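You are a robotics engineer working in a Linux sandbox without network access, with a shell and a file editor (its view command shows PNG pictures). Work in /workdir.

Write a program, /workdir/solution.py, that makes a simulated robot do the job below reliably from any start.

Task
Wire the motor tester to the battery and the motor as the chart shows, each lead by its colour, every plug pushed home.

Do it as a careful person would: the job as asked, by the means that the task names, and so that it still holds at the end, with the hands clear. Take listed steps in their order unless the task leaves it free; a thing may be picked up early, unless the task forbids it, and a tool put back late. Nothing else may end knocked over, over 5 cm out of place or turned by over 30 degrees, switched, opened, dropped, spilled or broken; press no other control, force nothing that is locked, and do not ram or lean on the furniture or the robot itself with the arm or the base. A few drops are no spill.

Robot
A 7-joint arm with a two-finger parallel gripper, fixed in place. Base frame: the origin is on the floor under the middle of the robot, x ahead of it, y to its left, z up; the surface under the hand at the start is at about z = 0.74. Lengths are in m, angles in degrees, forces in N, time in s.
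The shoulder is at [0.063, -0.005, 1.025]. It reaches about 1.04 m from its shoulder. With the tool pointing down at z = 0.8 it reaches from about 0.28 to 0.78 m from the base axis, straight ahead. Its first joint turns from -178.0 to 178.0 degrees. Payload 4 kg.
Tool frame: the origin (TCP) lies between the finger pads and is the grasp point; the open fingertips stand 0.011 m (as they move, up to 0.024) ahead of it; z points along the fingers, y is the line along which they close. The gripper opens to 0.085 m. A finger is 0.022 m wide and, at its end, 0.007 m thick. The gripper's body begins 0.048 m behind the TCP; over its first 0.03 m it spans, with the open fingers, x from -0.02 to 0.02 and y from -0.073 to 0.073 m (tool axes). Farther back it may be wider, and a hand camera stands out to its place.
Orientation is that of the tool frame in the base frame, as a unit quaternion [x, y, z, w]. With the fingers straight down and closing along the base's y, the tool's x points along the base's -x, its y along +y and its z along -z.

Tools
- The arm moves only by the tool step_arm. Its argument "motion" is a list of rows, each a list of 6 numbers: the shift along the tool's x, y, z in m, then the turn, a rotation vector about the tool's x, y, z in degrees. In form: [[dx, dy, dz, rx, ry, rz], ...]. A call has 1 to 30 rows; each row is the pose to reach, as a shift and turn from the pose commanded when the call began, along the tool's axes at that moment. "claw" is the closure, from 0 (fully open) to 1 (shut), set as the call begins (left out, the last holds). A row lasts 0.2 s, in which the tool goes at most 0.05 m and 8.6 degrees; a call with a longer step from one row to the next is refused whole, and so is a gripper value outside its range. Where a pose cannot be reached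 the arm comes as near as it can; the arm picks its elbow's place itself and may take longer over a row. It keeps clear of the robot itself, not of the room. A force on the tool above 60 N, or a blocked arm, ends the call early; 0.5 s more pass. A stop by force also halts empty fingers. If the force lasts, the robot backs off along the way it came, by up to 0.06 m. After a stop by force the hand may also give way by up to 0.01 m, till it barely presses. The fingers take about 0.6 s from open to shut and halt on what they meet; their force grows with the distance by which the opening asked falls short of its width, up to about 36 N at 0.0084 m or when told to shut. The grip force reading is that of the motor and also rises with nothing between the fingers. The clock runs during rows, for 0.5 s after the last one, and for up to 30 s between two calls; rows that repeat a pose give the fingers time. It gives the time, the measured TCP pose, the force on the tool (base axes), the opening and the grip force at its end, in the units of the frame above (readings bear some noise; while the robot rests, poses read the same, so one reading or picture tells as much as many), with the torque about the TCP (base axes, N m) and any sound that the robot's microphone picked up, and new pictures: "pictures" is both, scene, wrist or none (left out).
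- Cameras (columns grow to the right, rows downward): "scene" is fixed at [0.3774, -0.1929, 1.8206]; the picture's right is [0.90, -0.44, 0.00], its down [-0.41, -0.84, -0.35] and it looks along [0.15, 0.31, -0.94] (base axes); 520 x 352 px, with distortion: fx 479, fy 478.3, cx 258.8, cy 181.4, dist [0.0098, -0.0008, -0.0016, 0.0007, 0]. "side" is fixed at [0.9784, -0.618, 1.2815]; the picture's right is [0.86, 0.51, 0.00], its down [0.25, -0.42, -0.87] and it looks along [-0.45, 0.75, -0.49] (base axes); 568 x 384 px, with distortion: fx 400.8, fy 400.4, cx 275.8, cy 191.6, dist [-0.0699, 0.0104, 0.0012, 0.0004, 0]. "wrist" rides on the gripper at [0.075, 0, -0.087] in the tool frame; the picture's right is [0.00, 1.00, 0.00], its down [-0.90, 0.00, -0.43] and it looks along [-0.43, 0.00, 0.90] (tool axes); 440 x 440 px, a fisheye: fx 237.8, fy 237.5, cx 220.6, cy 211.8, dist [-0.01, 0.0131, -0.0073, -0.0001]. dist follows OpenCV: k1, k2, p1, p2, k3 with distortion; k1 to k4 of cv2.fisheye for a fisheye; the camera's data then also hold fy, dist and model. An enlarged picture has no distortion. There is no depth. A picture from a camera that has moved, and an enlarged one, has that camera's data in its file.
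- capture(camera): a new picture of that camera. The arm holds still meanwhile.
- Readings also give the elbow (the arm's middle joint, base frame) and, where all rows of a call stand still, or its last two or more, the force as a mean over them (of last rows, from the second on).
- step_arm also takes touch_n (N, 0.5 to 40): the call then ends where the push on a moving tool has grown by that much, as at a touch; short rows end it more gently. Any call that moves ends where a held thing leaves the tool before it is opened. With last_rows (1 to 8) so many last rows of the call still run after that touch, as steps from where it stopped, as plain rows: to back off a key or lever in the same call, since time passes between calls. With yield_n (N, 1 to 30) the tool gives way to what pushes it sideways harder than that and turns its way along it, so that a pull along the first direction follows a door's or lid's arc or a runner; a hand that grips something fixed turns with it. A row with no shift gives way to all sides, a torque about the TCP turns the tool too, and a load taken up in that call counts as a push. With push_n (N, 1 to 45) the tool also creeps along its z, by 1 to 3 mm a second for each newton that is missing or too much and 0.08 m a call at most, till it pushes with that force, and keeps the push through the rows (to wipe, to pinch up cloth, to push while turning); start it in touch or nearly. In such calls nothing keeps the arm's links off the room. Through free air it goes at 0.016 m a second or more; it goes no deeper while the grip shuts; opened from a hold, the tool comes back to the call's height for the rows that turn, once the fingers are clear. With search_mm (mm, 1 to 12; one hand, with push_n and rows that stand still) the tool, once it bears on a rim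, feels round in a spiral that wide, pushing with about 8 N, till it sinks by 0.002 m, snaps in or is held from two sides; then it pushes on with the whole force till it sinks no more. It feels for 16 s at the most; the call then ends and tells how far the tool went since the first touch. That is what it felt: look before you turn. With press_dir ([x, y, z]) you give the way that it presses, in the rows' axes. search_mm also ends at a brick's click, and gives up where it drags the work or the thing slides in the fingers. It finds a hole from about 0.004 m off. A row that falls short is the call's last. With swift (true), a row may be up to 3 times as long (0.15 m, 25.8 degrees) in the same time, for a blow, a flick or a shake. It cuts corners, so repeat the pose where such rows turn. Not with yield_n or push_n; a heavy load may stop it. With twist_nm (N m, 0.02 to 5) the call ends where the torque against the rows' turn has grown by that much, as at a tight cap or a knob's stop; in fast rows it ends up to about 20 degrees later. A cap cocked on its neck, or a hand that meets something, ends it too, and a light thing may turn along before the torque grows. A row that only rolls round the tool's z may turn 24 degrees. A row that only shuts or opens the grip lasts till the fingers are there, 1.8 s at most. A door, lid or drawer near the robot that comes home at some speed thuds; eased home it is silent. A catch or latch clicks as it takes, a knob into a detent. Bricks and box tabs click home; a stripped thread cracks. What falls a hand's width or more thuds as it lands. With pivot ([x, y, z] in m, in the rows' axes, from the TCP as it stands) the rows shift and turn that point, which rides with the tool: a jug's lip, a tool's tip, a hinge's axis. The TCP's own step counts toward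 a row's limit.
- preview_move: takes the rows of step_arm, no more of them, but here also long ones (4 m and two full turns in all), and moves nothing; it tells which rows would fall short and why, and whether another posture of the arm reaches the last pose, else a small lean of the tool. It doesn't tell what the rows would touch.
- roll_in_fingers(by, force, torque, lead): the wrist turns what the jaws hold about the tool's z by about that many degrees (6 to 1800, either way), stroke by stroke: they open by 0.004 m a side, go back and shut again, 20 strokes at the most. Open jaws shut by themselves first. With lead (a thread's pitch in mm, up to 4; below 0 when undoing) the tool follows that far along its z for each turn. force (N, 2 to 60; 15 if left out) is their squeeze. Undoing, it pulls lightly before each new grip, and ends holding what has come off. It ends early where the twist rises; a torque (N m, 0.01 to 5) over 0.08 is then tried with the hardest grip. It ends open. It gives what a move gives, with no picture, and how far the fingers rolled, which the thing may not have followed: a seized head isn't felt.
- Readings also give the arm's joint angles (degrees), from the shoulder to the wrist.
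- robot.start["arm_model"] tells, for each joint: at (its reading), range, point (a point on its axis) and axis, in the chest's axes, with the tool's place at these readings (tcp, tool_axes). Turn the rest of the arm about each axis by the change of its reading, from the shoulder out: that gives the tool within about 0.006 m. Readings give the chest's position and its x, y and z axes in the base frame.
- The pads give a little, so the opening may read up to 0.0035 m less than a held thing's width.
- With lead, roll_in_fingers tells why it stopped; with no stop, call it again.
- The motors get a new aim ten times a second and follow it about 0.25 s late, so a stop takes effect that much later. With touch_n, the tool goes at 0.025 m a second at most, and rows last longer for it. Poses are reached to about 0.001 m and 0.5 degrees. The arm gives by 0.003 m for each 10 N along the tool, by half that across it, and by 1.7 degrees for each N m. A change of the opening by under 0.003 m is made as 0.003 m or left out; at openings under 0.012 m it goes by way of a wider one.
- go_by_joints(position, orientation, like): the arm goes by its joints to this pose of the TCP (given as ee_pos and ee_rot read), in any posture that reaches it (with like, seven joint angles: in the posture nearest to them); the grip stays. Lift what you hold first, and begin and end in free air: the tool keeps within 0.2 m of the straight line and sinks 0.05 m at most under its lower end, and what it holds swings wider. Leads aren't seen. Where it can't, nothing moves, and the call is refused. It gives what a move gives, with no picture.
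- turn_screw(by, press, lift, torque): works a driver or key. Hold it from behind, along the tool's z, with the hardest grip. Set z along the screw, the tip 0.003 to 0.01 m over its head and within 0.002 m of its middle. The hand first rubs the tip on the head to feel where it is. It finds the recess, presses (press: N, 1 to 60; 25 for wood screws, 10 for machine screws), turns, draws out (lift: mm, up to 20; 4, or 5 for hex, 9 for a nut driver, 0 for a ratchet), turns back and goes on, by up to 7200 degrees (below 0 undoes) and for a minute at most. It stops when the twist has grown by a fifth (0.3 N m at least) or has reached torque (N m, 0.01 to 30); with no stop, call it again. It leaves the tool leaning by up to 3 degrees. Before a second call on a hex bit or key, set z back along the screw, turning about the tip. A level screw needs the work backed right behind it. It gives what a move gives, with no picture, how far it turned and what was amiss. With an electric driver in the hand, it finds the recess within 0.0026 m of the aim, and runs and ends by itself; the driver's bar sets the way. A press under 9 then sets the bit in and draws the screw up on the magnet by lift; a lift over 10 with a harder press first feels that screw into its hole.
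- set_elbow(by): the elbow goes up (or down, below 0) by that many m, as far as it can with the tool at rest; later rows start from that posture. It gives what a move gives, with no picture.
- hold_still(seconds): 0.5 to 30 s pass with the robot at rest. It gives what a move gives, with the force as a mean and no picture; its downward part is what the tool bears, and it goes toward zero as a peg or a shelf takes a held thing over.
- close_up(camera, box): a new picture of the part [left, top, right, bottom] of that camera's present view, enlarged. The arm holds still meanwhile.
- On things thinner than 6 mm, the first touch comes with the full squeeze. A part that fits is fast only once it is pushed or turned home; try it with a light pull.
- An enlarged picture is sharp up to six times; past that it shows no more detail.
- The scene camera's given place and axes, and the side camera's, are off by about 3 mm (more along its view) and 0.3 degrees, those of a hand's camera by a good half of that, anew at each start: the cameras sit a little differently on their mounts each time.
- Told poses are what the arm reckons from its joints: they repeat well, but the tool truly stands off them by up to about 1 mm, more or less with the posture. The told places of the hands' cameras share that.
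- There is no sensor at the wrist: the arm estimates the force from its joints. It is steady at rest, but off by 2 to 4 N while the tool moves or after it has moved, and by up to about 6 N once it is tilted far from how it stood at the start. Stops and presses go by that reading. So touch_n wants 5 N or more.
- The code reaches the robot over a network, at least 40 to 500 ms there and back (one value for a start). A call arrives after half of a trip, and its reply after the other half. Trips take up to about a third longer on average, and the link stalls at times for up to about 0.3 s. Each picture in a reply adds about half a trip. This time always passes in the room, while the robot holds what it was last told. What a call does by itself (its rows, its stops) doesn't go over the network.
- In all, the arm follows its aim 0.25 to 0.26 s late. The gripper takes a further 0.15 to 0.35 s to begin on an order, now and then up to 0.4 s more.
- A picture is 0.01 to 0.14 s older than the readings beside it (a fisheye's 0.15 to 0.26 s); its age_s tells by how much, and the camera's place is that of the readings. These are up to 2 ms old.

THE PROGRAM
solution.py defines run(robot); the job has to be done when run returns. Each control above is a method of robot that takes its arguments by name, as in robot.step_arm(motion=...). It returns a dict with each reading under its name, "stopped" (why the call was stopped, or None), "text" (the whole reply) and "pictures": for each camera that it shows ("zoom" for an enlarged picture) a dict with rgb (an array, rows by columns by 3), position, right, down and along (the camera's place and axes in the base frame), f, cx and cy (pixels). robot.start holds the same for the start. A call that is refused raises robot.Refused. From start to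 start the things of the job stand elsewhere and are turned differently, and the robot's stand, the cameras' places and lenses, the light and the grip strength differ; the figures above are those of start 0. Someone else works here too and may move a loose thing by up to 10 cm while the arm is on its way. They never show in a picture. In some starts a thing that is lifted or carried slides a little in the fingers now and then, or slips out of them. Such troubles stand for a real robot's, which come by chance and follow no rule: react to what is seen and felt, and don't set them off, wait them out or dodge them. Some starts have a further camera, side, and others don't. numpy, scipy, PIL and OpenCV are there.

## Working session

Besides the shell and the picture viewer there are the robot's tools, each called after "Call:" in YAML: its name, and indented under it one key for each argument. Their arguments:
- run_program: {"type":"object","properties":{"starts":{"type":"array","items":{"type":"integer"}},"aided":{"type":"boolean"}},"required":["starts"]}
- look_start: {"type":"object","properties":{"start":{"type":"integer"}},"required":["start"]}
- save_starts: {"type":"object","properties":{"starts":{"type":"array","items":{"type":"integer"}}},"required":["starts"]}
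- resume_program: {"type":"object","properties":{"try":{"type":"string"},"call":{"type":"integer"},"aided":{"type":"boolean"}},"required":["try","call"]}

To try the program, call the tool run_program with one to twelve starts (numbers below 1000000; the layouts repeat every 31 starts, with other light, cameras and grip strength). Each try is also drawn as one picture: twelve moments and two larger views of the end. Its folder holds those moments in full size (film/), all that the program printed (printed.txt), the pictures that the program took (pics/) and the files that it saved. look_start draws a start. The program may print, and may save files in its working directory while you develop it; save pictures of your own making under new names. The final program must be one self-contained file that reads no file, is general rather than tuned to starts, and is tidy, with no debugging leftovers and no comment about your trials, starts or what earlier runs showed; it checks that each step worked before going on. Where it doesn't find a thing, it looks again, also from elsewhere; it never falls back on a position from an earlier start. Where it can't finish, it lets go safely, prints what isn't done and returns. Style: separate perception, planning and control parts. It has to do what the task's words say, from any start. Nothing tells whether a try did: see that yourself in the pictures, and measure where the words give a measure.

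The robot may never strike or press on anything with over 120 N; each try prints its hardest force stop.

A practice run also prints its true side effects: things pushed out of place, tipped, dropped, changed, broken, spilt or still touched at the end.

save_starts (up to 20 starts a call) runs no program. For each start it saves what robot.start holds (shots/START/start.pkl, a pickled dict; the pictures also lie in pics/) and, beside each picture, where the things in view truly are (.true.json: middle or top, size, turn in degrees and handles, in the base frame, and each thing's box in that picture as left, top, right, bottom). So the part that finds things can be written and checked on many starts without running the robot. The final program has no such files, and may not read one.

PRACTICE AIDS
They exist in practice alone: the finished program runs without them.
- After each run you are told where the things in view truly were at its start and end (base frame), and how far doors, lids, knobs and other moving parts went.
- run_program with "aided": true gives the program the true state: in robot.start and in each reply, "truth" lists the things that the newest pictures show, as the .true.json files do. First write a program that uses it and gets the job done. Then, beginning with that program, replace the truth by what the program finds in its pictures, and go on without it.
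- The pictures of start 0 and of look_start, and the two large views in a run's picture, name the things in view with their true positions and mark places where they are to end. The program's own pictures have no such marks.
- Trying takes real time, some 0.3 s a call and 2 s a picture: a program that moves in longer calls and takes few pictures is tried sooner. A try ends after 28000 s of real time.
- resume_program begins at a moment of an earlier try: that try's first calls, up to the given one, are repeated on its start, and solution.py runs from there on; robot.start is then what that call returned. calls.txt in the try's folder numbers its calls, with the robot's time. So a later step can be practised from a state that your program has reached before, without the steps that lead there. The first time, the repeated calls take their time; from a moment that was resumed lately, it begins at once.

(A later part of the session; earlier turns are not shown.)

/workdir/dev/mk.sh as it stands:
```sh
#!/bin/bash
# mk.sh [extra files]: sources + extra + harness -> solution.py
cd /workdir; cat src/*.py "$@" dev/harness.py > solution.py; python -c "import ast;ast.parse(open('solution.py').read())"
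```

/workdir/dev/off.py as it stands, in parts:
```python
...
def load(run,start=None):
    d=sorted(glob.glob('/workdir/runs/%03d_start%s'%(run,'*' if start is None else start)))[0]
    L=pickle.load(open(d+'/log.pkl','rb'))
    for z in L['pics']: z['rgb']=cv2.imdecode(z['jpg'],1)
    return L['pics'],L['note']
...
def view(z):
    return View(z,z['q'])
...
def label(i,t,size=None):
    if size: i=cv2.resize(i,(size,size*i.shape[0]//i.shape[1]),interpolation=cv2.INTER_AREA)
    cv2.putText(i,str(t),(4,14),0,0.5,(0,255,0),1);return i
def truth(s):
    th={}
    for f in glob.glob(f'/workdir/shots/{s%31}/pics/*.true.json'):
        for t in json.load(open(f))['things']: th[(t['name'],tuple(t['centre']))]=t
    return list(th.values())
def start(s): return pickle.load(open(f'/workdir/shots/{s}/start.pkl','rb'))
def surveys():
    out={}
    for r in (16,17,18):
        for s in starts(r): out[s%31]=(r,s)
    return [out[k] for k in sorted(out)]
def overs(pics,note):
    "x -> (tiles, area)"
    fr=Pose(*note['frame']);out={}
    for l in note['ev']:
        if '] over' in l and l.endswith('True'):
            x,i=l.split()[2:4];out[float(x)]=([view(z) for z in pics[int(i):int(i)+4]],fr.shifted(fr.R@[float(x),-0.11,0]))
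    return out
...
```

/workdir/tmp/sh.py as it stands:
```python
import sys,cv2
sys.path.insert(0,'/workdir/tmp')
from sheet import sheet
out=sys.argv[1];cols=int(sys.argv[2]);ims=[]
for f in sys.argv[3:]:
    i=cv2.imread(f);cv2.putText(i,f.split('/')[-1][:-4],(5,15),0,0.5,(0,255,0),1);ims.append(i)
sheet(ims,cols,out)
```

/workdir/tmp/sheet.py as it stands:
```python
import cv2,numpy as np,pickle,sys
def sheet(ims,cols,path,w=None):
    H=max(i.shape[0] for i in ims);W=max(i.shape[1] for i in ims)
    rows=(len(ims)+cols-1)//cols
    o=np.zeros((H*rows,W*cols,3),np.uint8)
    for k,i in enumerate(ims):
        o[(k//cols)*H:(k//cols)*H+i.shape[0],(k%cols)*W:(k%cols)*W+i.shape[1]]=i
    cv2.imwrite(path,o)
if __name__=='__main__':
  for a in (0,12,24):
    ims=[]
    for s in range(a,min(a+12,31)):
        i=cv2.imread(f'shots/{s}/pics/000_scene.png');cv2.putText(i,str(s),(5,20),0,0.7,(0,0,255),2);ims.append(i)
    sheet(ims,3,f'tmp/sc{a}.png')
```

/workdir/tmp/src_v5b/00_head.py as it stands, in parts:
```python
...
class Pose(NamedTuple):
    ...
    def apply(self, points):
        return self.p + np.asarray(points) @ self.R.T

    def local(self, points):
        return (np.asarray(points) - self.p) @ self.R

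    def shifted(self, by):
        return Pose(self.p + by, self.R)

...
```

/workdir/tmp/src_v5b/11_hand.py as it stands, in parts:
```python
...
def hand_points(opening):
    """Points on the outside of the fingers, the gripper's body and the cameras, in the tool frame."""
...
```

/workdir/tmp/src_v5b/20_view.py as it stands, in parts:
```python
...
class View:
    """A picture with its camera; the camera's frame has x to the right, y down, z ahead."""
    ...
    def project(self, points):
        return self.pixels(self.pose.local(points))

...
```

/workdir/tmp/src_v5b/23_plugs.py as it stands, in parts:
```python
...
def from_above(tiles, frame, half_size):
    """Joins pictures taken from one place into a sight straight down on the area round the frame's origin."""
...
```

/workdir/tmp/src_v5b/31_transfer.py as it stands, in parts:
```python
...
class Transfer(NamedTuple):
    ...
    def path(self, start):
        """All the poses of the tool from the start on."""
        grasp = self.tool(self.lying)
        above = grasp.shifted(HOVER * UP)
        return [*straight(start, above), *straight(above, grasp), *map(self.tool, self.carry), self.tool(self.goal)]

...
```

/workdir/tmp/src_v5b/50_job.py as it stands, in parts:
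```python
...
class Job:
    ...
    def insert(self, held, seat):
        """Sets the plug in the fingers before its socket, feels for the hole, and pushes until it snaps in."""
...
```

```bash
cd /workdir && sh dev/mk.sh && cat dev/off.py | head -60; cat dev/sum.py
```

```text
"""offline helpers: from dev.off import *"""
import glob,pickle,sys,json
for _f in sorted(glob.glob('/workdir/src/*.py')): exec(compile(open(_f).read(),_f,'exec'),globals())
sys.path.insert(0,'/workdir/tmp')
from sheet import sheet
def load(run,start=None):
    d=sorted(glob.glob('/workdir/runs/%03d_start%s'%(run,'*' if start is None else start)))[0]
    L=pickle.load(open(d+'/log.pkl','rb'))
    for z in L['pics']: z['rgb']=cv2.imdecode(z['jpg'],1)
    return L['pics'],L['note']
def starts(run): return sorted(int(d.split('start')[-1]) for d in glob.glob('/workdir/runs/%03d_start*'%run))
def view(z):
    return View(z,z['q'])
def bgr(z): return np.ascontiguousarray((z.rgb if isinstance(z,View) else z['rgb'])[:,:,::-1])
def label(i,t,size=None):
    if size: i=cv2.resize(i,(size,size*i.shape[0]//i.shape[1]),interpolation=cv2.INTER_AREA)
    cv2.putText(i,str(t),(4,14),0,0.5,(0,255,0),1);return i
def truth(s):
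    th={}
    for f in glob.glob(f'/workdir/shots/{s%31}/pics/*.true.json'):
        for t in json.load(open(f))['things']: th[(t['name'],tuple(t['centre']))]=t
    return list(th.values())
def start(s): return pickle.load(open(f'/workdir/shots/{s}/start.pkl','rb'))
def surveys():
    out={}
    for r in (16,17,18):
        for s in starts(r): out[s%31]=(r,s)
    return [out[k] for k in sorted(out)]
def overs(pics,note):
    "x -> (tiles, area)"
    fr=Pose(*note['frame']);out={}
    for l in note['ev']:
        if '] over' in l and l.endswith('True'):
            x,i=l.split()[2:4];out[float(x)]=([view(z) for z in pics[int(i):int(i)+4]],fr.shifted(fr.R@[float(x),-0.11,0]))
    return out
def img(s): return np.ascontiguousarray((np.clip(s.view.rgb*0.75,0,1)*255).astype(np.uint8)[:,:,::-1])
"""python -m dev.sum RUN [start]: unusual events"""
import sys,glob,re
for d in sorted(glob.glob('/workdir/runs/%03d_start%s'%(int(sys.argv[1]),sys.argv[2] if len(sys.argv)>2 else '*')),key=lambda d:int(d.split('start')[-1])):
    L=open(d+'/ev.txt').read().splitlines();what='';out=[];nones=0
    for l in L:
        if '== attempt' in l: what=l.split('attempt')[1];continue
        odd=any(k in l for k in ('TROUBLE','STOP','HEARD','REFUSED','Error','File','ODD')) or ('push' in l and 'snap' not in l)
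        if 'push' in l and 'tip' in l:
            t=eval(re.search(r'tip (\[.*?\])',l).group(1));odd|=max(map(abs,t))>2.2
        if 'inspect' in l and float(re.search(r' m(-?[0-9.]+)\)',l).group(1))<0.65: odd=True
        if '] out ' in l and ('None' in l or float(l.split()[-1])>1 or float(l.split()[-2])<0.45): odd=True
        if '] take None' in l: nones+=1
        if odd: out.append('   %s %s'%(what,l[:170]))
    print(d.split('/')[-1],'attempts',sum('== attempt' in l for l in L),'drags',sum('] drag ' in l for l in L),'none',nones,'snaps',sum('snap' in l for l in L));print('\n'.join(out[:int(sys.argv[3]) if len(sys.argv)>3 else 8])) if out else 0
```

Call:
run_program:
  starts: [3007,3006]
  aided: false

```text
start 3007: the program ran to its end; ended at 890 s after 477 calls; force stops 0; side effects: none; picture: runs/047_start3007/film.png
truly, at the start (base frame, m): black lead middle [0.402, 0.378, 0.743]; black plug middle [0.297, 0.506, 0.746], turned 66.0 degrees; black plug middle [0.506, 0.25, 0.746], turned 142.0 degrees; red lead middle [0.311, 0.317, 0.743]; red plug middle [0.2, 0.451, 0.746], turned -143.0 degrees; red plug middle [0.426, 0.185, 0.746], turned 46.0 degrees; blue lead middle [0.682, 0.088, 0.743]; blue plug middle [0.55, 0.166, 0.746], turned -128.0 degrees; blue plug middle [0.812, 0.009, 0.746], turned 64.0 degrees; yellow lead middle [0.629, 0.018, 0.743]; yellow plug middle [0.515, 0.119, 0.746], turned -133.0 degrees; yellow plug middle [0.744, -0.084, 0.746], turned -131.0 degrees; orange lead middle [0.769, -0.009, 0.743]; orange plug middle [0.676, 0.113, 0.746], turned -109.0 degrees; orange plug middle [0.861, -0.131, 0.746], turned -148.0 degrees
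truly, at the end (base frame, m): black lead middle [0.469, 0.294, 0.803]; black plug middle [0.492, 0.39, 0.78], turned -150.0 degrees; black plug middle [0.537, 0.269, 0.774], turned 135.0 degrees; red lead middle [0.429, 0.353, 0.803]; red plug middle [0.412, 0.471, 0.78], turned -15.0 degrees; red plug middle [0.512, 0.294, 0.774], turned -19.0 degrees; blue lead middle [0.586, 0.123, 0.763]; blue plug middle [0.57, 0.236, 0.774], turned 172.0 degrees; blue plug middle [0.7, 0.106, 0.774], turned 129.0 degrees; yellow lead middle [0.608, 0.098, 0.77]; yellow plug middle [0.595, 0.211, 0.774], turned -163.0 degrees; yellow plug middle [0.725, 0.081, 0.774], turned 116.0 degrees; orange lead middle [0.636, 0.072, 0.767]; orange plug middle [0.619, 0.187, 0.774], turned 135.0 degrees; orange plug middle [0.749, 0.057, 0.774], turned 134.0 degrees; wiring chart middle [0.734, 0.379, 0.873], turned -40.0 degrees
seated 10 cpu 40

start 3006: the program ran to its end; ended at 640 s after 347 calls; force stops 0; side effects: none; picture: runs/047_start3006/film.png
truly, at the start (base frame, m): black lead middle [0.292, 0.365, 0.743]; black plug middle [0.216, 0.511, 0.746], turned 54.0 degrees; black plug middle [0.368, 0.218, 0.746], turned 131.0 degrees; red lead middle [0.38, 0.416, 0.743]; red plug middle [0.306, 0.573, 0.746], turned 52.0 degrees; red plug middle [0.466, 0.262, 0.746], turned 78.0 degrees; blue lead middle [0.667, 0.071, 0.743]; blue plug middle [0.556, 0.176, 0.746], turned -134.0 degrees; blue plug middle [0.782, -0.03, 0.746], turned 48.0 degrees; yellow lead middle [0.477, 0.073, 0.743]; yellow plug middle [0.34, 0.14, 0.746], turned -116.0 degrees; yellow plug middle [0.615, 0.006, 0.746], turned 178.0 degrees; orange lead middle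 [0.562, 0.058, 0.743]; orange plug middle [0.447, 0.158, 0.746], turned 48.0 degrees; orange plug middle [0.674, -0.047, 0.746], turned -180.0 degrees
truly, at the end (base frame, m): black lead middle [0.44, 0.337, 0.807]; black plug middle [0.457, 0.426, 0.78], turned -16.0 degrees; black plug middle [0.501, 0.305, 0.774], turned -35.0 degrees; red lead middle [0.383, 0.386, 0.796]; red plug middle [0.376, 0.506, 0.78], turned -15.0 degrees; red plug middle [0.477, 0.329, 0.774], turned -31.0 degrees; blue lead middle [0.55, 0.159, 0.764]; blue plug middle [0.535, 0.271, 0.774], turned 103.0 degrees; blue plug middle [0.665, 0.141, 0.774], turned -156.0 degrees; yellow lead middle [0.573, 0.134, 0.768]; yellow plug middle [0.559, 0.247, 0.774], turned -76.0 degrees; yellow plug middle [0.689, 0.117, 0.774], turned 62.0 degrees; orange lead middle [0.599, 0.108, 0.766]; orange plug middle [0.584, 0.222, 0.774], turned 127.0 degrees; orange plug middle [0.714, 0.092, 0.774], turned -92.0 degrees; wiring chart middle [0.636, 0.522, 0.873], turned -52.0 degrees
seated 10 cpu 22
```

```bash
cd /workdir && cat > tmp/ovp.py <<'E'
"""ovp.py RUN START FRAMERUN [lo hi]: the overlooks of a plain run, from its pics folder"""
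import sys; sys.path.insert(0,'/workdir')
from dev.off import *
import os
run,s,fr_run=map(int,sys.argv[1:4]);lo,hi=(int(sys.argv[4]),int(sys.argv[5])) if len(sys.argv)>5 else (0,9999)
d='/workdir/runs/%03d_start%d'%(run,s)
fr=Pose(*load(fr_run,s)[1]['frame'])
calls=[l.split() for l in open(d+'/calls.txt')]
def pic(n):
    f=d+'/pics/%03d_zoom'%n
    z=json.load(open(f+'.json'));z['rgb']=cv2.imread(f+'.png')[:,:,::-1];return View(z)
names=[c[3] for c in calls];groups=[];cur=[]
k=0
while k<len(calls):
    if names[k:k+5]==['hold_still']+['close_up']*4 and k>30:
        cur.append([int(c[0]) for c in calls[k+1:k+5]]);k+=5;continue
    if names[k]=='step_arm' and cur: groups.append(cur);cur=[]
    k+=1
ims=[]
for g in groups:
    if not lo<=g[0][0]<=hi: continue
    can=None
    for t in g:
        t=[pic(n) for n in t]
        si=from_above(t,fr.shifted(fr.R@[-0.1,-0.11,0]),(0.5,0.24));im=img(si);m=(si.view.rgb!=1).any(axis=2)
        x=np.arange(im.shape[1])*0.0007-0.6;dd=np.abs(x-fr.local(t[0].pose.p)[0])[None]+9*~m
        if can is None: can,best=im,dd
        else: can[dd<best]=im[dd<best];best=np.minimum(best,dd)
    ims.append(label(can,f'call {g[0][0]} n{len(g)}',620))
sheet(ims,3,'tmp/a.png')
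E
ls runs/046_start3007/pics | sed -n '5,14p'; python tmp/ovp.py 46 3007 47 270 830
```

```text
000_wrist.json
000_wrist.png
003_zoom.json
003_zoom.png
004_zoom.json
004_zoom.png
005_zoom.json
005_zoom.png
006_zoom.json
006_zoom.pngTraceback (most recent call last):
  File "/workdir/tmp/ovp.py", line 24, in <module>
    t=[pic(n) for n in t]
       ~~~^^^
  File "/workdir/tmp/ovp.py", line 11, in pic
    z=json.load(open(f+'.json'));z['rgb']=cv2.imread(f+'.png')[:,:,::-1];return View(z)
                ~~~~^^^^^^^^^^^
FileNotFoundError: [Errno 2] No such file or directory: '/workdir/runs/046_start3007/pics/288_zoom.json'
```

```bash
cd /workdir && ls runs/046_start3007/pics | grep zoom.json | cut -d_ -f1 | tr '\n' ' '; echo; grep close_up runs/046_start3007/calls.txt | cut -d' ' -f1 | tr '\n' ' '
```

```text
003 004 005 006 011 017 023 029 035 041 047 054 060 061 062 067 068 069 070 074 075 076 077 080 082 083 084 088 089 090 091 096 099 113 114 115 116 120 121 122 123 128 131 144 145 146 147 150 151 152 153 158 161 178 179 180 181 186 189 204 205 206 208 211 212 213 214 218 222 237 238 239 240 245 248 266 267 268 269 272 273 274 275 280 283 299 300 301 302 307 310 326 327 328 329 333 336 348 349 350 351 354 355 357 358 361 362 363 364 368 371 387 388 389 390 393 394 395 396 400 401 402 403 407 410 422 423 424 425 428 429 430 431 434 435 436 437 440 441 442 444 448 451 459 460 461 462 465 466 467 468 472 473 474 475 478 479 480 481 485 488 502 503 504 505 508 509 510 511 514 515 516 517 520 521 522 523 527 531 544 545 546 547 550 551 552 553 556 557 558 559 563 564 565 566 570 573 581 582 583 584 587 588 589 590 593 594 595 596 600 601 602 603 607 610 623 624 625 626 629 630 631 633 636 637 638 639 642 643 644 645 649 652 665 666 667 669 672 673 674 675 678 679 680 681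 684 685 686 687 691 694 706 707 708 709 712 713 714 715 718 719 720 721 724 725 726 727 731 734 749 754 759 765 766 767 768 771 772 773 774 777 778 779 780 783 784 785 786 791 794 808 813 819 825 826 827 828 831 832 833 834 837 838 839 840 844 847 858 859 860 861 865 866 867 868 871 872 873 874 878 881 896 897 898 899 904 907 922 923 924 925 929 932 949 954 959 
3 4 5 6 10 15 20 25 30 35 40 45 49 50 51 55 56 57 58 61 62 63 64 67 68 69 70 73 74 75 76 80 83 94 95 96 97 100 101 102 103 107 110 121 122 123 124 127 128 129 130 134 137 152 153 154 155 159 162 176 177 178 179 182 183 184 185 189 192 206 207 208 209 213 216 232 233 234 235 238 239 240 241 245 248 263 264 265 266 270 273 288 289 290 291 295 298 309 310 311 312 315 316 317 318 321 322 323 324 328 331 346 347 348 349 352 353 354 355 358 359 360 361 365 368 379 380 381 382 385 386 387 388 391 392 393 394 397 398 399 400 404 407 415 416 417 418 421 422 423 424 427 428 429 430 433 434 435 436 440 443 456 457 458 459 462 463 464 465 468 469 470 471 474 475 476 477 481 484 497 498 499 500 503 504 505 506 509 510 511 512 515 516 517 518 522 525 533 534 535 536 539 540 541 542 545 546 547 548 551 552 553 554 558 561 574 575 576 577 580 581 582 583 586 587 588 589 592 593 594 595 599 602 615 616 617 618 621 622 623 624 627 628 629 630 633 634 635 636 640 643 654 655 656 657 660 661 662 663 666 667 668 669 672 673 674 675 679 682 696 701 706 712 713 714 715 718 719 720 721 724 725 726 727 730 731 732 733 737 740 754 759 764 770 771 772 773 776 777 778 779 782 783 784 785 789 792 803 804 805 806 809 810 811 812 815 816 817 818 822 825 840 841 842 843 847 850 865 866 867 868 872 875 891 896 901 
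```

```bash
cd /workdir && python - <<'E'
s=open('tmp/ovp.py').read()
s=s.replace("def pic(n):\n    f=d+'/pics/%03d_zoom'%n","files=sorted(glob.glob(d+'/pics/*_zoom.json'),key=lambda f:int(f.split('/')[-1].split('_')[0]))\nnum=dict(zip([int(c[0]) for c in calls if c[3]=='close_up'],files))\ndef pic(n):\n    f=num[n][:-5]")
open('tmp/ovp.py','w').write(s)
E
python tmp/ovp.py 46 3007 47 270 830
```

```text
(no output)
```

View /workdir/tmp/a.png

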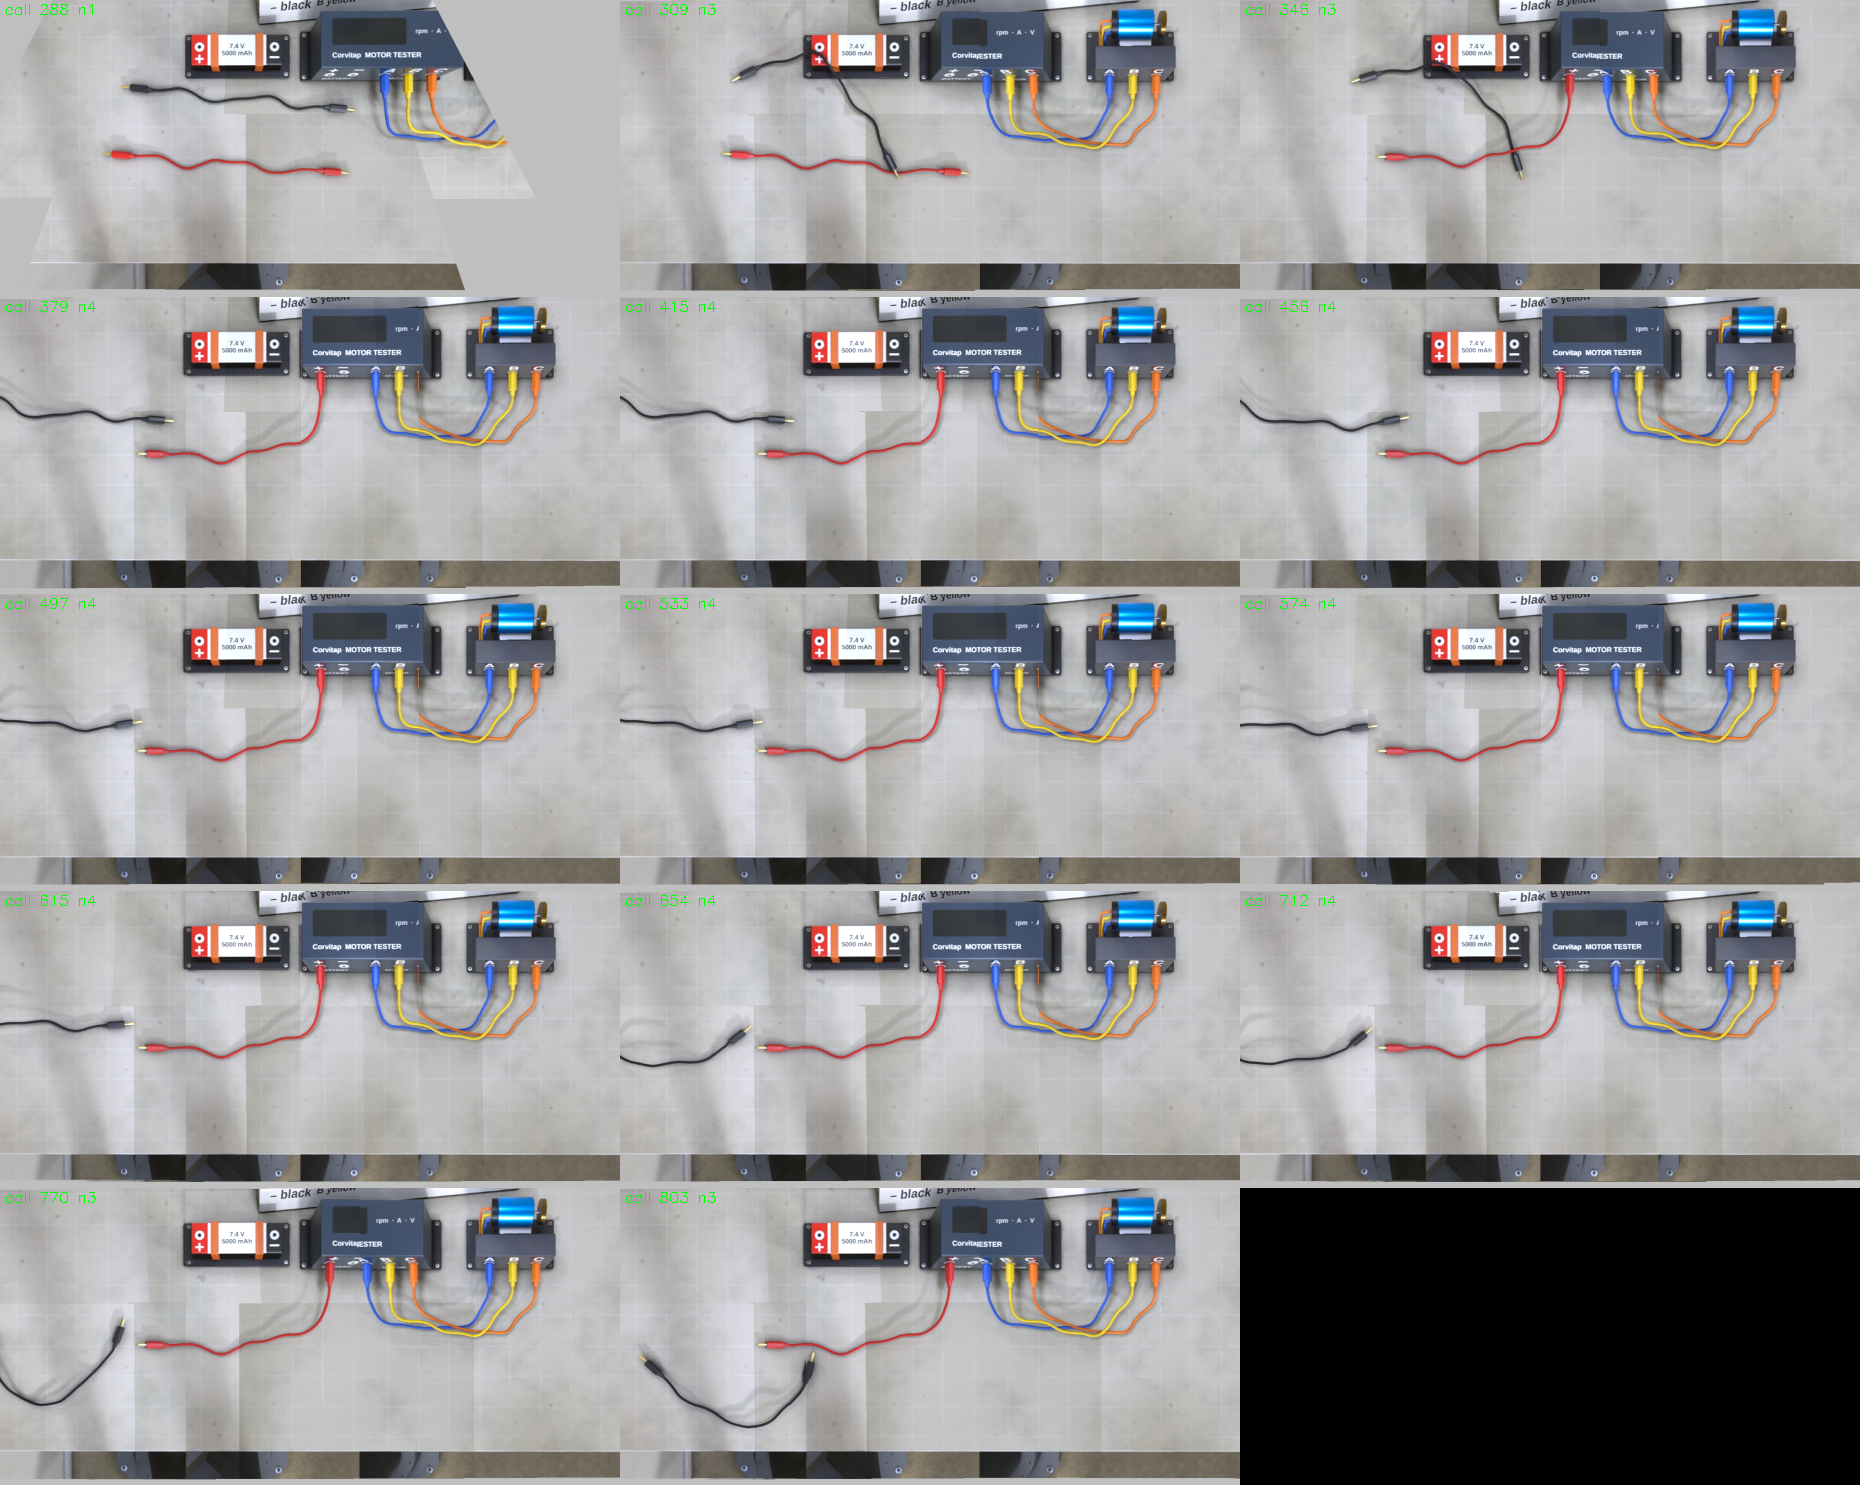

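```bash
cd /workdir
cat > solution.py <<'E'
def run(robot):
    print(robot.start["text"][:900])
    robot.capture(camera="scene")
    robot.capture(camera="wrist")
    try:
        robot.capture(camera="side")
    except robot.Refused:
        pass
E
```

```text
(no output)
```

Call:
resume_program:
  try: "046_start3007"
  call: 409

```text
start 3007: the program ran to its end; ended at 739 s after 3 calls; force stops 1, the hardest at 60 N; side effects: none; picture: runs/048_start3007/film.png
truly, at the start (base frame, m): black lead middle [0.402, 0.378, 0.743]; black plug middle [0.297, 0.506, 0.746], turned 66.0 degrees; black plug middle [0.506, 0.25, 0.746], turned 142.0 degrees; red lead middle [0.311, 0.317, 0.743]; red plug middle [0.2, 0.451, 0.746], turned -143.0 degrees; red plug middle [0.426, 0.185, 0.746], turned 46.0 degrees; blue lead middle [0.682, 0.088, 0.743]; blue plug middle [0.55, 0.166, 0.746], turned -128.0 degrees; blue plug middle [0.812, 0.009, 0.746], turned 64.0 degrees; yellow lead middle [0.629, 0.018, 0.743]; yellow plug middle [0.515, 0.119, 0.746], turned -133.0 degrees; yellow plug middle [0.744, -0.084, 0.746], turned -131.0 degrees; orange lead middle [0.769, -0.009, 0.743]; orange plug middle [0.676, 0.113, 0.746], turned -109.0 degrees; orange plug middle [0.861, -0.131, 0.746], turned -148.0 degrees
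truly, at the end (base frame, m): black lead middle [0.177, 0.566, 0.748]; black plug middle [0.098, 0.699, 0.723], turned -69.0 degrees; black plug middle [0.283, 0.441, 0.746], turned 59.0 degrees; red lead middle [0.367, 0.3, 0.752]; red plug middle [0.237, 0.409, 0.746], turned 48.0 degrees; red plug middle [0.512, 0.294, 0.774], turned -1.0 degrees; blue lead middle [0.586, 0.123, 0.763]; blue plug middle [0.57, 0.236, 0.774], turned 150.0 degrees; blue plug middle [0.7, 0.106, 0.774], turned -46.0 degrees; yellow lead middle [0.608, 0.098, 0.77]; yellow plug middle [0.595, 0.211, 0.774], turned 167.0 degrees; yellow plug middle [0.725, 0.081, 0.774], turned 73.0 degrees; orange lead middle [0.636, 0.072, 0.766]; orange plug middle [0.619, 0.187, 0.774], turned 135.0 degrees; orange plug middle [0.75, 0.057, 0.774], turned 135.0 degrees
clock: 737.4
ee_pos: [0.1411, 0.6468, 0.864]
ee_rot: [0.425, 0.904, 0.033, -0.033]
contact_force: [2.6, -1.6, 2.2]
torque: [0.04, 0.42, -0.13]
width: 0.0144
grasp_force: 0.1
joint angles: [75.0, 53.3, -15.7, 58.0, 11.3, 65.2, 41.4]
elbow: [0.1531, 0.324, 1.2772]
joints allow a turn about the tool's z of: [240.0, -150.0]
chest position: [0.0001, -0.0001, 1.0247]
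chest axes: [[1.0, 0.0, -0.0002], [0.0, 1.0, 0.0], [0.0002, 0.0, 1.0]]
stops so far: 1, the hardest at 60 N
stopped in row 5: the force on the tool passed its limit at 60 N (the readings are from after the stop); the commanded pose is now the measured one
```

```bash
cd /workdir && ls runs/048_start3007/pics runs/048_start3007/film | head -30; python tmp/sh.py tmp/a.png 3 $(ls runs/048_start3007/pics/*.png | tail -3)
```

```text
runs/048_start3007/film:
00_0s.png
01_38s.png
02_74s.png
03_110s.png
04_140s.png
05_190s.png
06_247s.png
07_317s.png
08_399s.png
09_522s.png
10_647s.png
11_739s.png

runs/048_start3007/pics:
455_scene.json
455_scene.png
456_wrist.json
456_wrist.png
457_side.json
457_side.png
```

View /workdir/tmp/a.png

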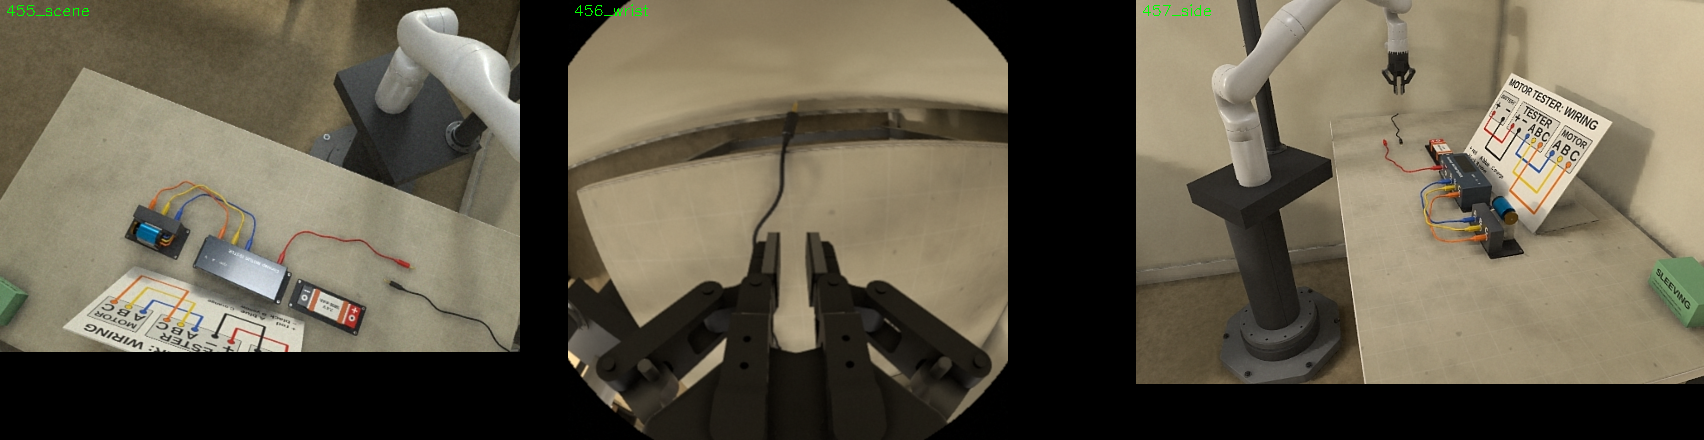

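```bash
cd /workdir && cat > tmp/ends.py <<'E'
import sys; sys.path.insert(0,'/workdir')
from dev.off import *
ims=[]
for r,s in surveys():
    pics,note=load(r,s);fr=Pose(*note['frame']);ov=overs(pics,note)
    st=start(s%31)
    row=[]
    for x,c in ((-0.38,-0.55),(0.33,0.55)):
        if x in ov:
            t,_=ov[x]
            si=from_above(t,fr.shifted(fr.R@[c,-0.11,0]),(0.25,0.24));im=img(si)
        else: im=np.zeros((685,714,3),np.uint8)
        for gx in (0.45,0.55,0.65):
            u=int((np.sign(c)*gx-c+0.25)/0.0007);cv2.line(im,(u,0),(u,60),(255,0,255),3)
        row.append(im)
    xs=[fr.local(np.array(t['centre']))[0] for t in truth(s) if 'plug' in t['name']]
    ims.append(label(np.hstack(row),f'{s%31} {min(xs):.2f} {max(xs):.2f}',380))
sheet(ims,5,'tmp/a.png')
E
python tmp/ends.py
```

```text
(no output)
```

View /workdir/tmp/a.png

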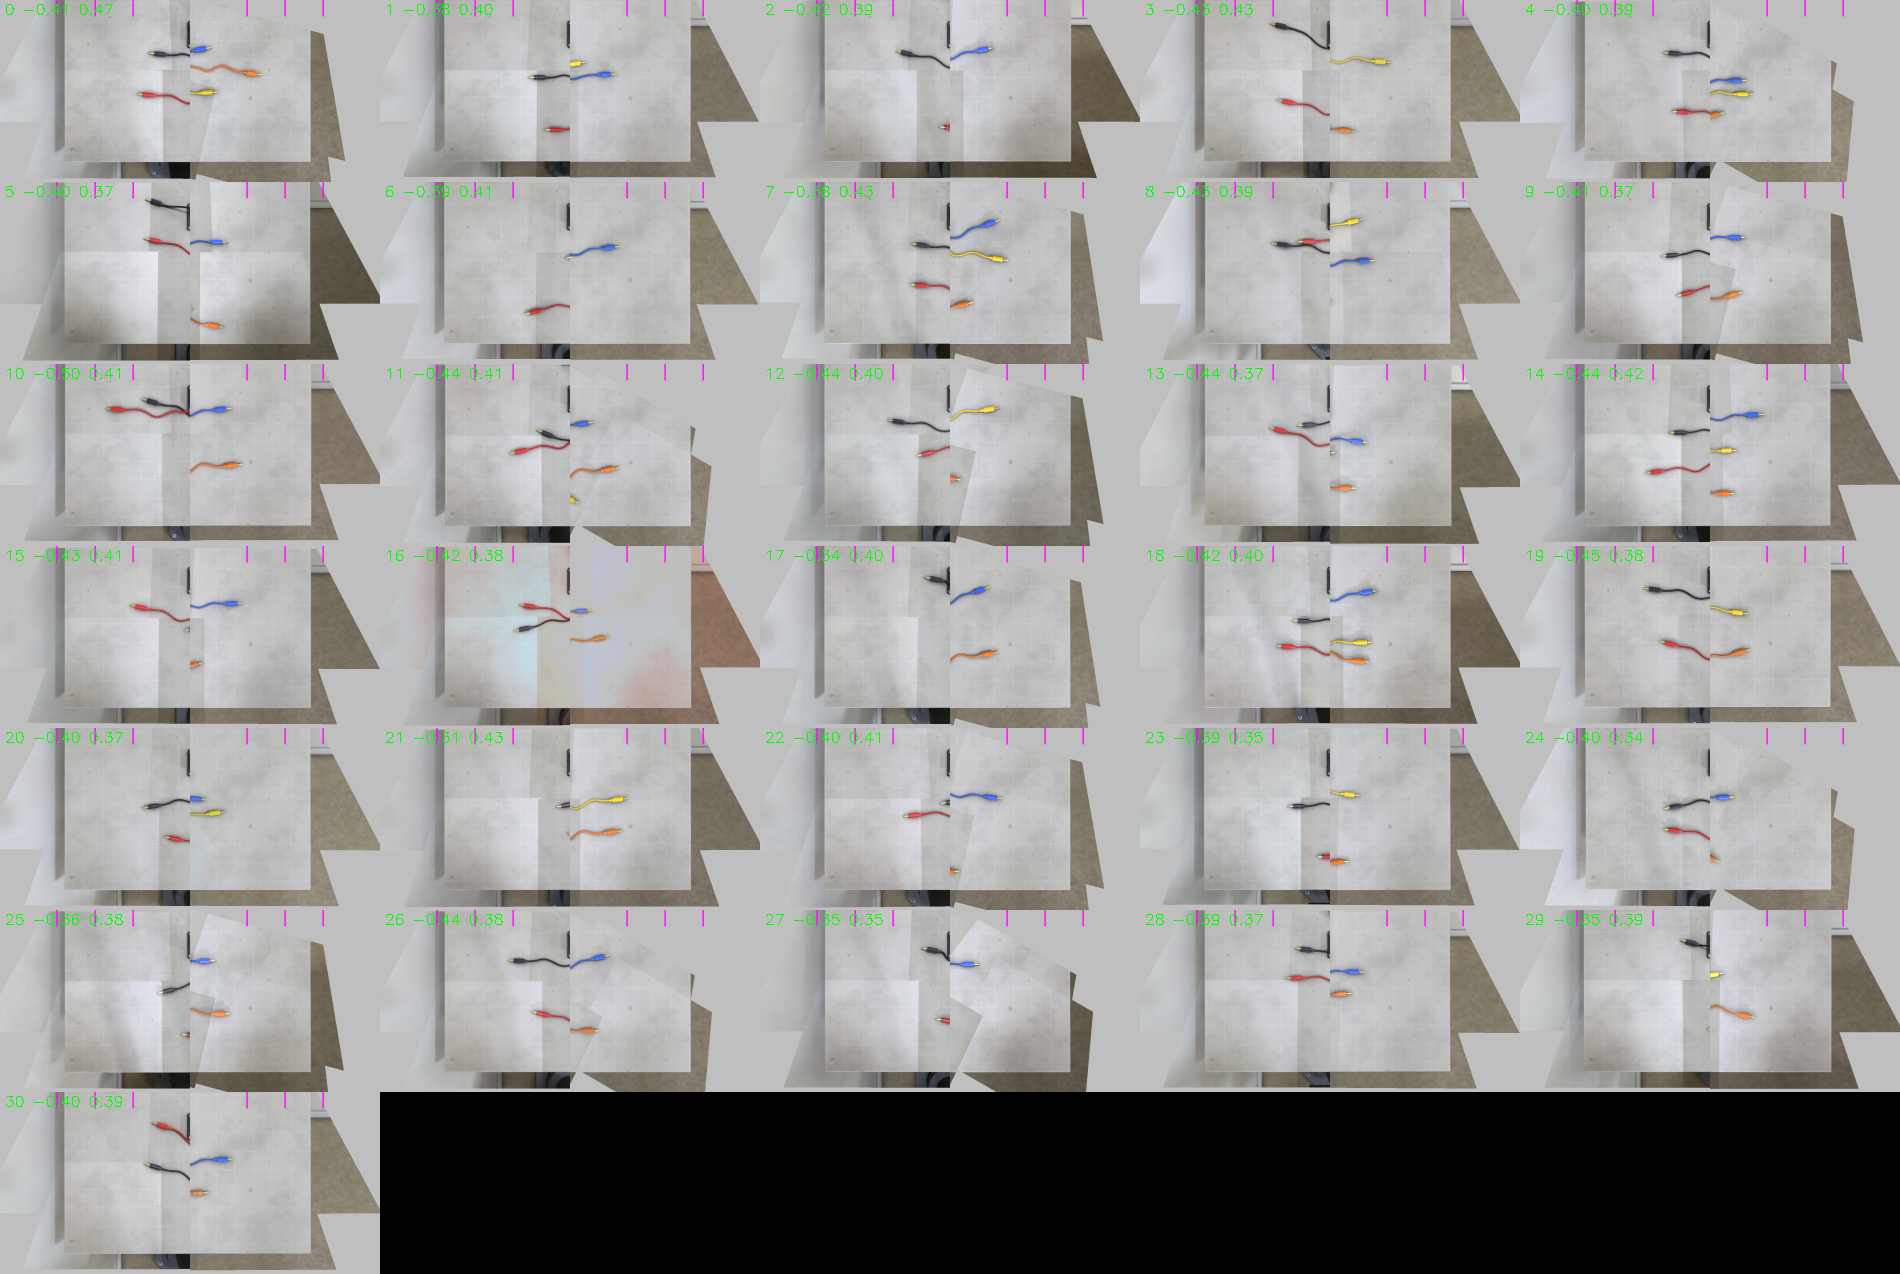

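```bash
cd /workdir && python tmp/ovp.py 46 3006 47 230 520 && awk '$1>290' runs/046_start3006/calls.txt | awk '{printf "%s:%s:%s ", $1,int($2),substr($4,1,2)} END{print ""}' | fold -w 220; python - <<'E'
import sys; sys.path.insert(0,'/workdir')
from dev.off import *
fr=Pose(*load(47,3007)[1]['frame'])
f='runs/048_start3007/pics/456_wrist';z=json.load(open(f+'.json'));z['rgb']=cv2.imread(f+'.png')[:,:,::-1];v=View(z)
print(fr.local(np.array([0.1411,0.6468,0.864])),fr.local(v.pose.p),fr.local(np.zeros(3)))
p=Pose(np.array([0.1411,0.6468,0.864]),Rotation.from_quat([0.425,0.904,0.033,-0.033]).as_matrix())
print('hand min x',fr.local(p.apply(hand_points(0.014)))[:,0].min())
im=cv2.resize(np.ascontiguousarray(z['rgb'][:,:,::-1]),None,fx=2,fy=2)
for x,c in ((-0.67,(255,0,0)),(-0.69,(0,255,0)),(-0.71,(0,0,255))):
    for y in np.arange(-0.5,0.3,0.1):
        u=v.project(fr.apply([x,y,-0.74]))*2;cv2.circle(im,tuple(u.round().astype(int).tolist()),1,c,-1)
cv2.imwrite('tmp/b.png',cv2.resize(im[150:400,250:650],None,fx=3,fy=3))
E
```

```text
291:534:cl 292:540:go 293:542:st 294:544:ho 295:544:cl 296:545:st 297:547:ho 298:547:cl 299:549:st 300:550:st 301:552:st 302:554:st 303:562:st 304:565:st 305:567:st 306:568:st 307:572:st 308:573:st 309:575:st 310:577:st 
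311:579:go 312:580:ho 313:580:cl 314:581:cl 315:581:cl 316:581:cl 317:588:go 318:590:st 319:591:ho 320:592:cl 321:593:st 322:595:ho 323:595:cl 324:597:st 325:598:st 326:600:st 327:602:st 328:603:st 329:605:st 330:609:go 
331:610:ho 332:611:cl 333:611:cl 334:611:cl 335:611:cl 336:620:go 337:622:st 338:623:ho 339:623:cl 340:625:st 341:626:ho 342:626:cl 343:629:st 344:630:st 345:632:st 346:633:st 347:635:st 348:637:st 349:645:go 350:647:ho 
351:647:cl 352:647:cl 353:647:cl 354:648:cl 355:660:go 356:662:st 357:663:ho 358:664:cl 359:665:st 360:666:ho 361:667:cl 362:669:st 363:670:st 364:673:st 365:674:st 366:676:st 367:678:st 368:686:go 369:687:ho 370:688:cl 
371:688:cl 372:688:cl 373:689:cl 374:697:go 375:699:st 376:700:ho 377:700:cl 378:702:st 379:703:ho 380:703:cl 381:705:st 382:706:st 383:708:st 384:710:st 385:711:st 386:713:st 387:718:go 388:719:ho 389:720:cl 390:720:cl 
391:720:cl 392:721:cl 393:729:go 394:731:st 395:732:ho 396:732:cl 397:734:st 398:735:ho 399:736:cl 400:738:st 401:739:st 402:741:st 403:742:st 404:744:st 405:746:st 406:755:go 407:756:ho 408:756:cl 409:756:cl 410:757:cl 
411:757:cl 412:770:go 413:772:st 414:773:ho 415:773:cl 416:775:st 417:776:ho 418:776:cl 419:778:st 420:779:st 421:781:st 422:784:st 423:785:st 424:787:st 425:793:go 426:794:ho 427:794:cl 428:795:cl 429:795:cl 430:795:cl 
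431:802:go 432:804:st 433:806:ho 434:806:cl 435:807:st 436:809:ho 437:809:cl 438:810:st 439:812:st 440:814:st 441:815:st 442:826:st 443:827:st 444:829:st 445:831:st 446:834:go 447:835:ho 448:835:cl 449:835:cl 450:836:cl 
451:836:cl 452:844:go 453:846:st 454:847:ho 455:848:cl 456:849:st 457:850:ho 458:851:cl 459:853:st 460:855:st 461:856:st 462:858:st 463:872:st 464:875:st 465:876:st 466:877:st 467:881:st 468:883:st 469:884:st 470:886:st 
471:892:go 472:893:ho 473:893:cl 474:894:cl 475:894:cl 476:894:cl 477:901:go 478:903:st 479:904:ho 480:905:cl 481:906:st 482:907:ho 483:908:cl 484:910:st 485:912:st 486:914:st 487:915:st 488:923:st 489:925:st 490:926:st 
491:927:st 492:931:st 493:933:st 494:934:st 495:936:st 496:940:go 497:942:st 498:943:ho 499:944:cl 500:945:st 501:947:go 502:949:st 503:950:ho 504:951:cl 505:953:st 506:959:go 507:960:st 508:961:ho 509:962:cl 510:963:st 
[-0.59385369 -0.02259312  0.12410846] [-0.66463391 -0.01882339  0.21260846] [-0.23644348 -0.57983399 -0.73989154]
hand min x -0.6863796872216801
```

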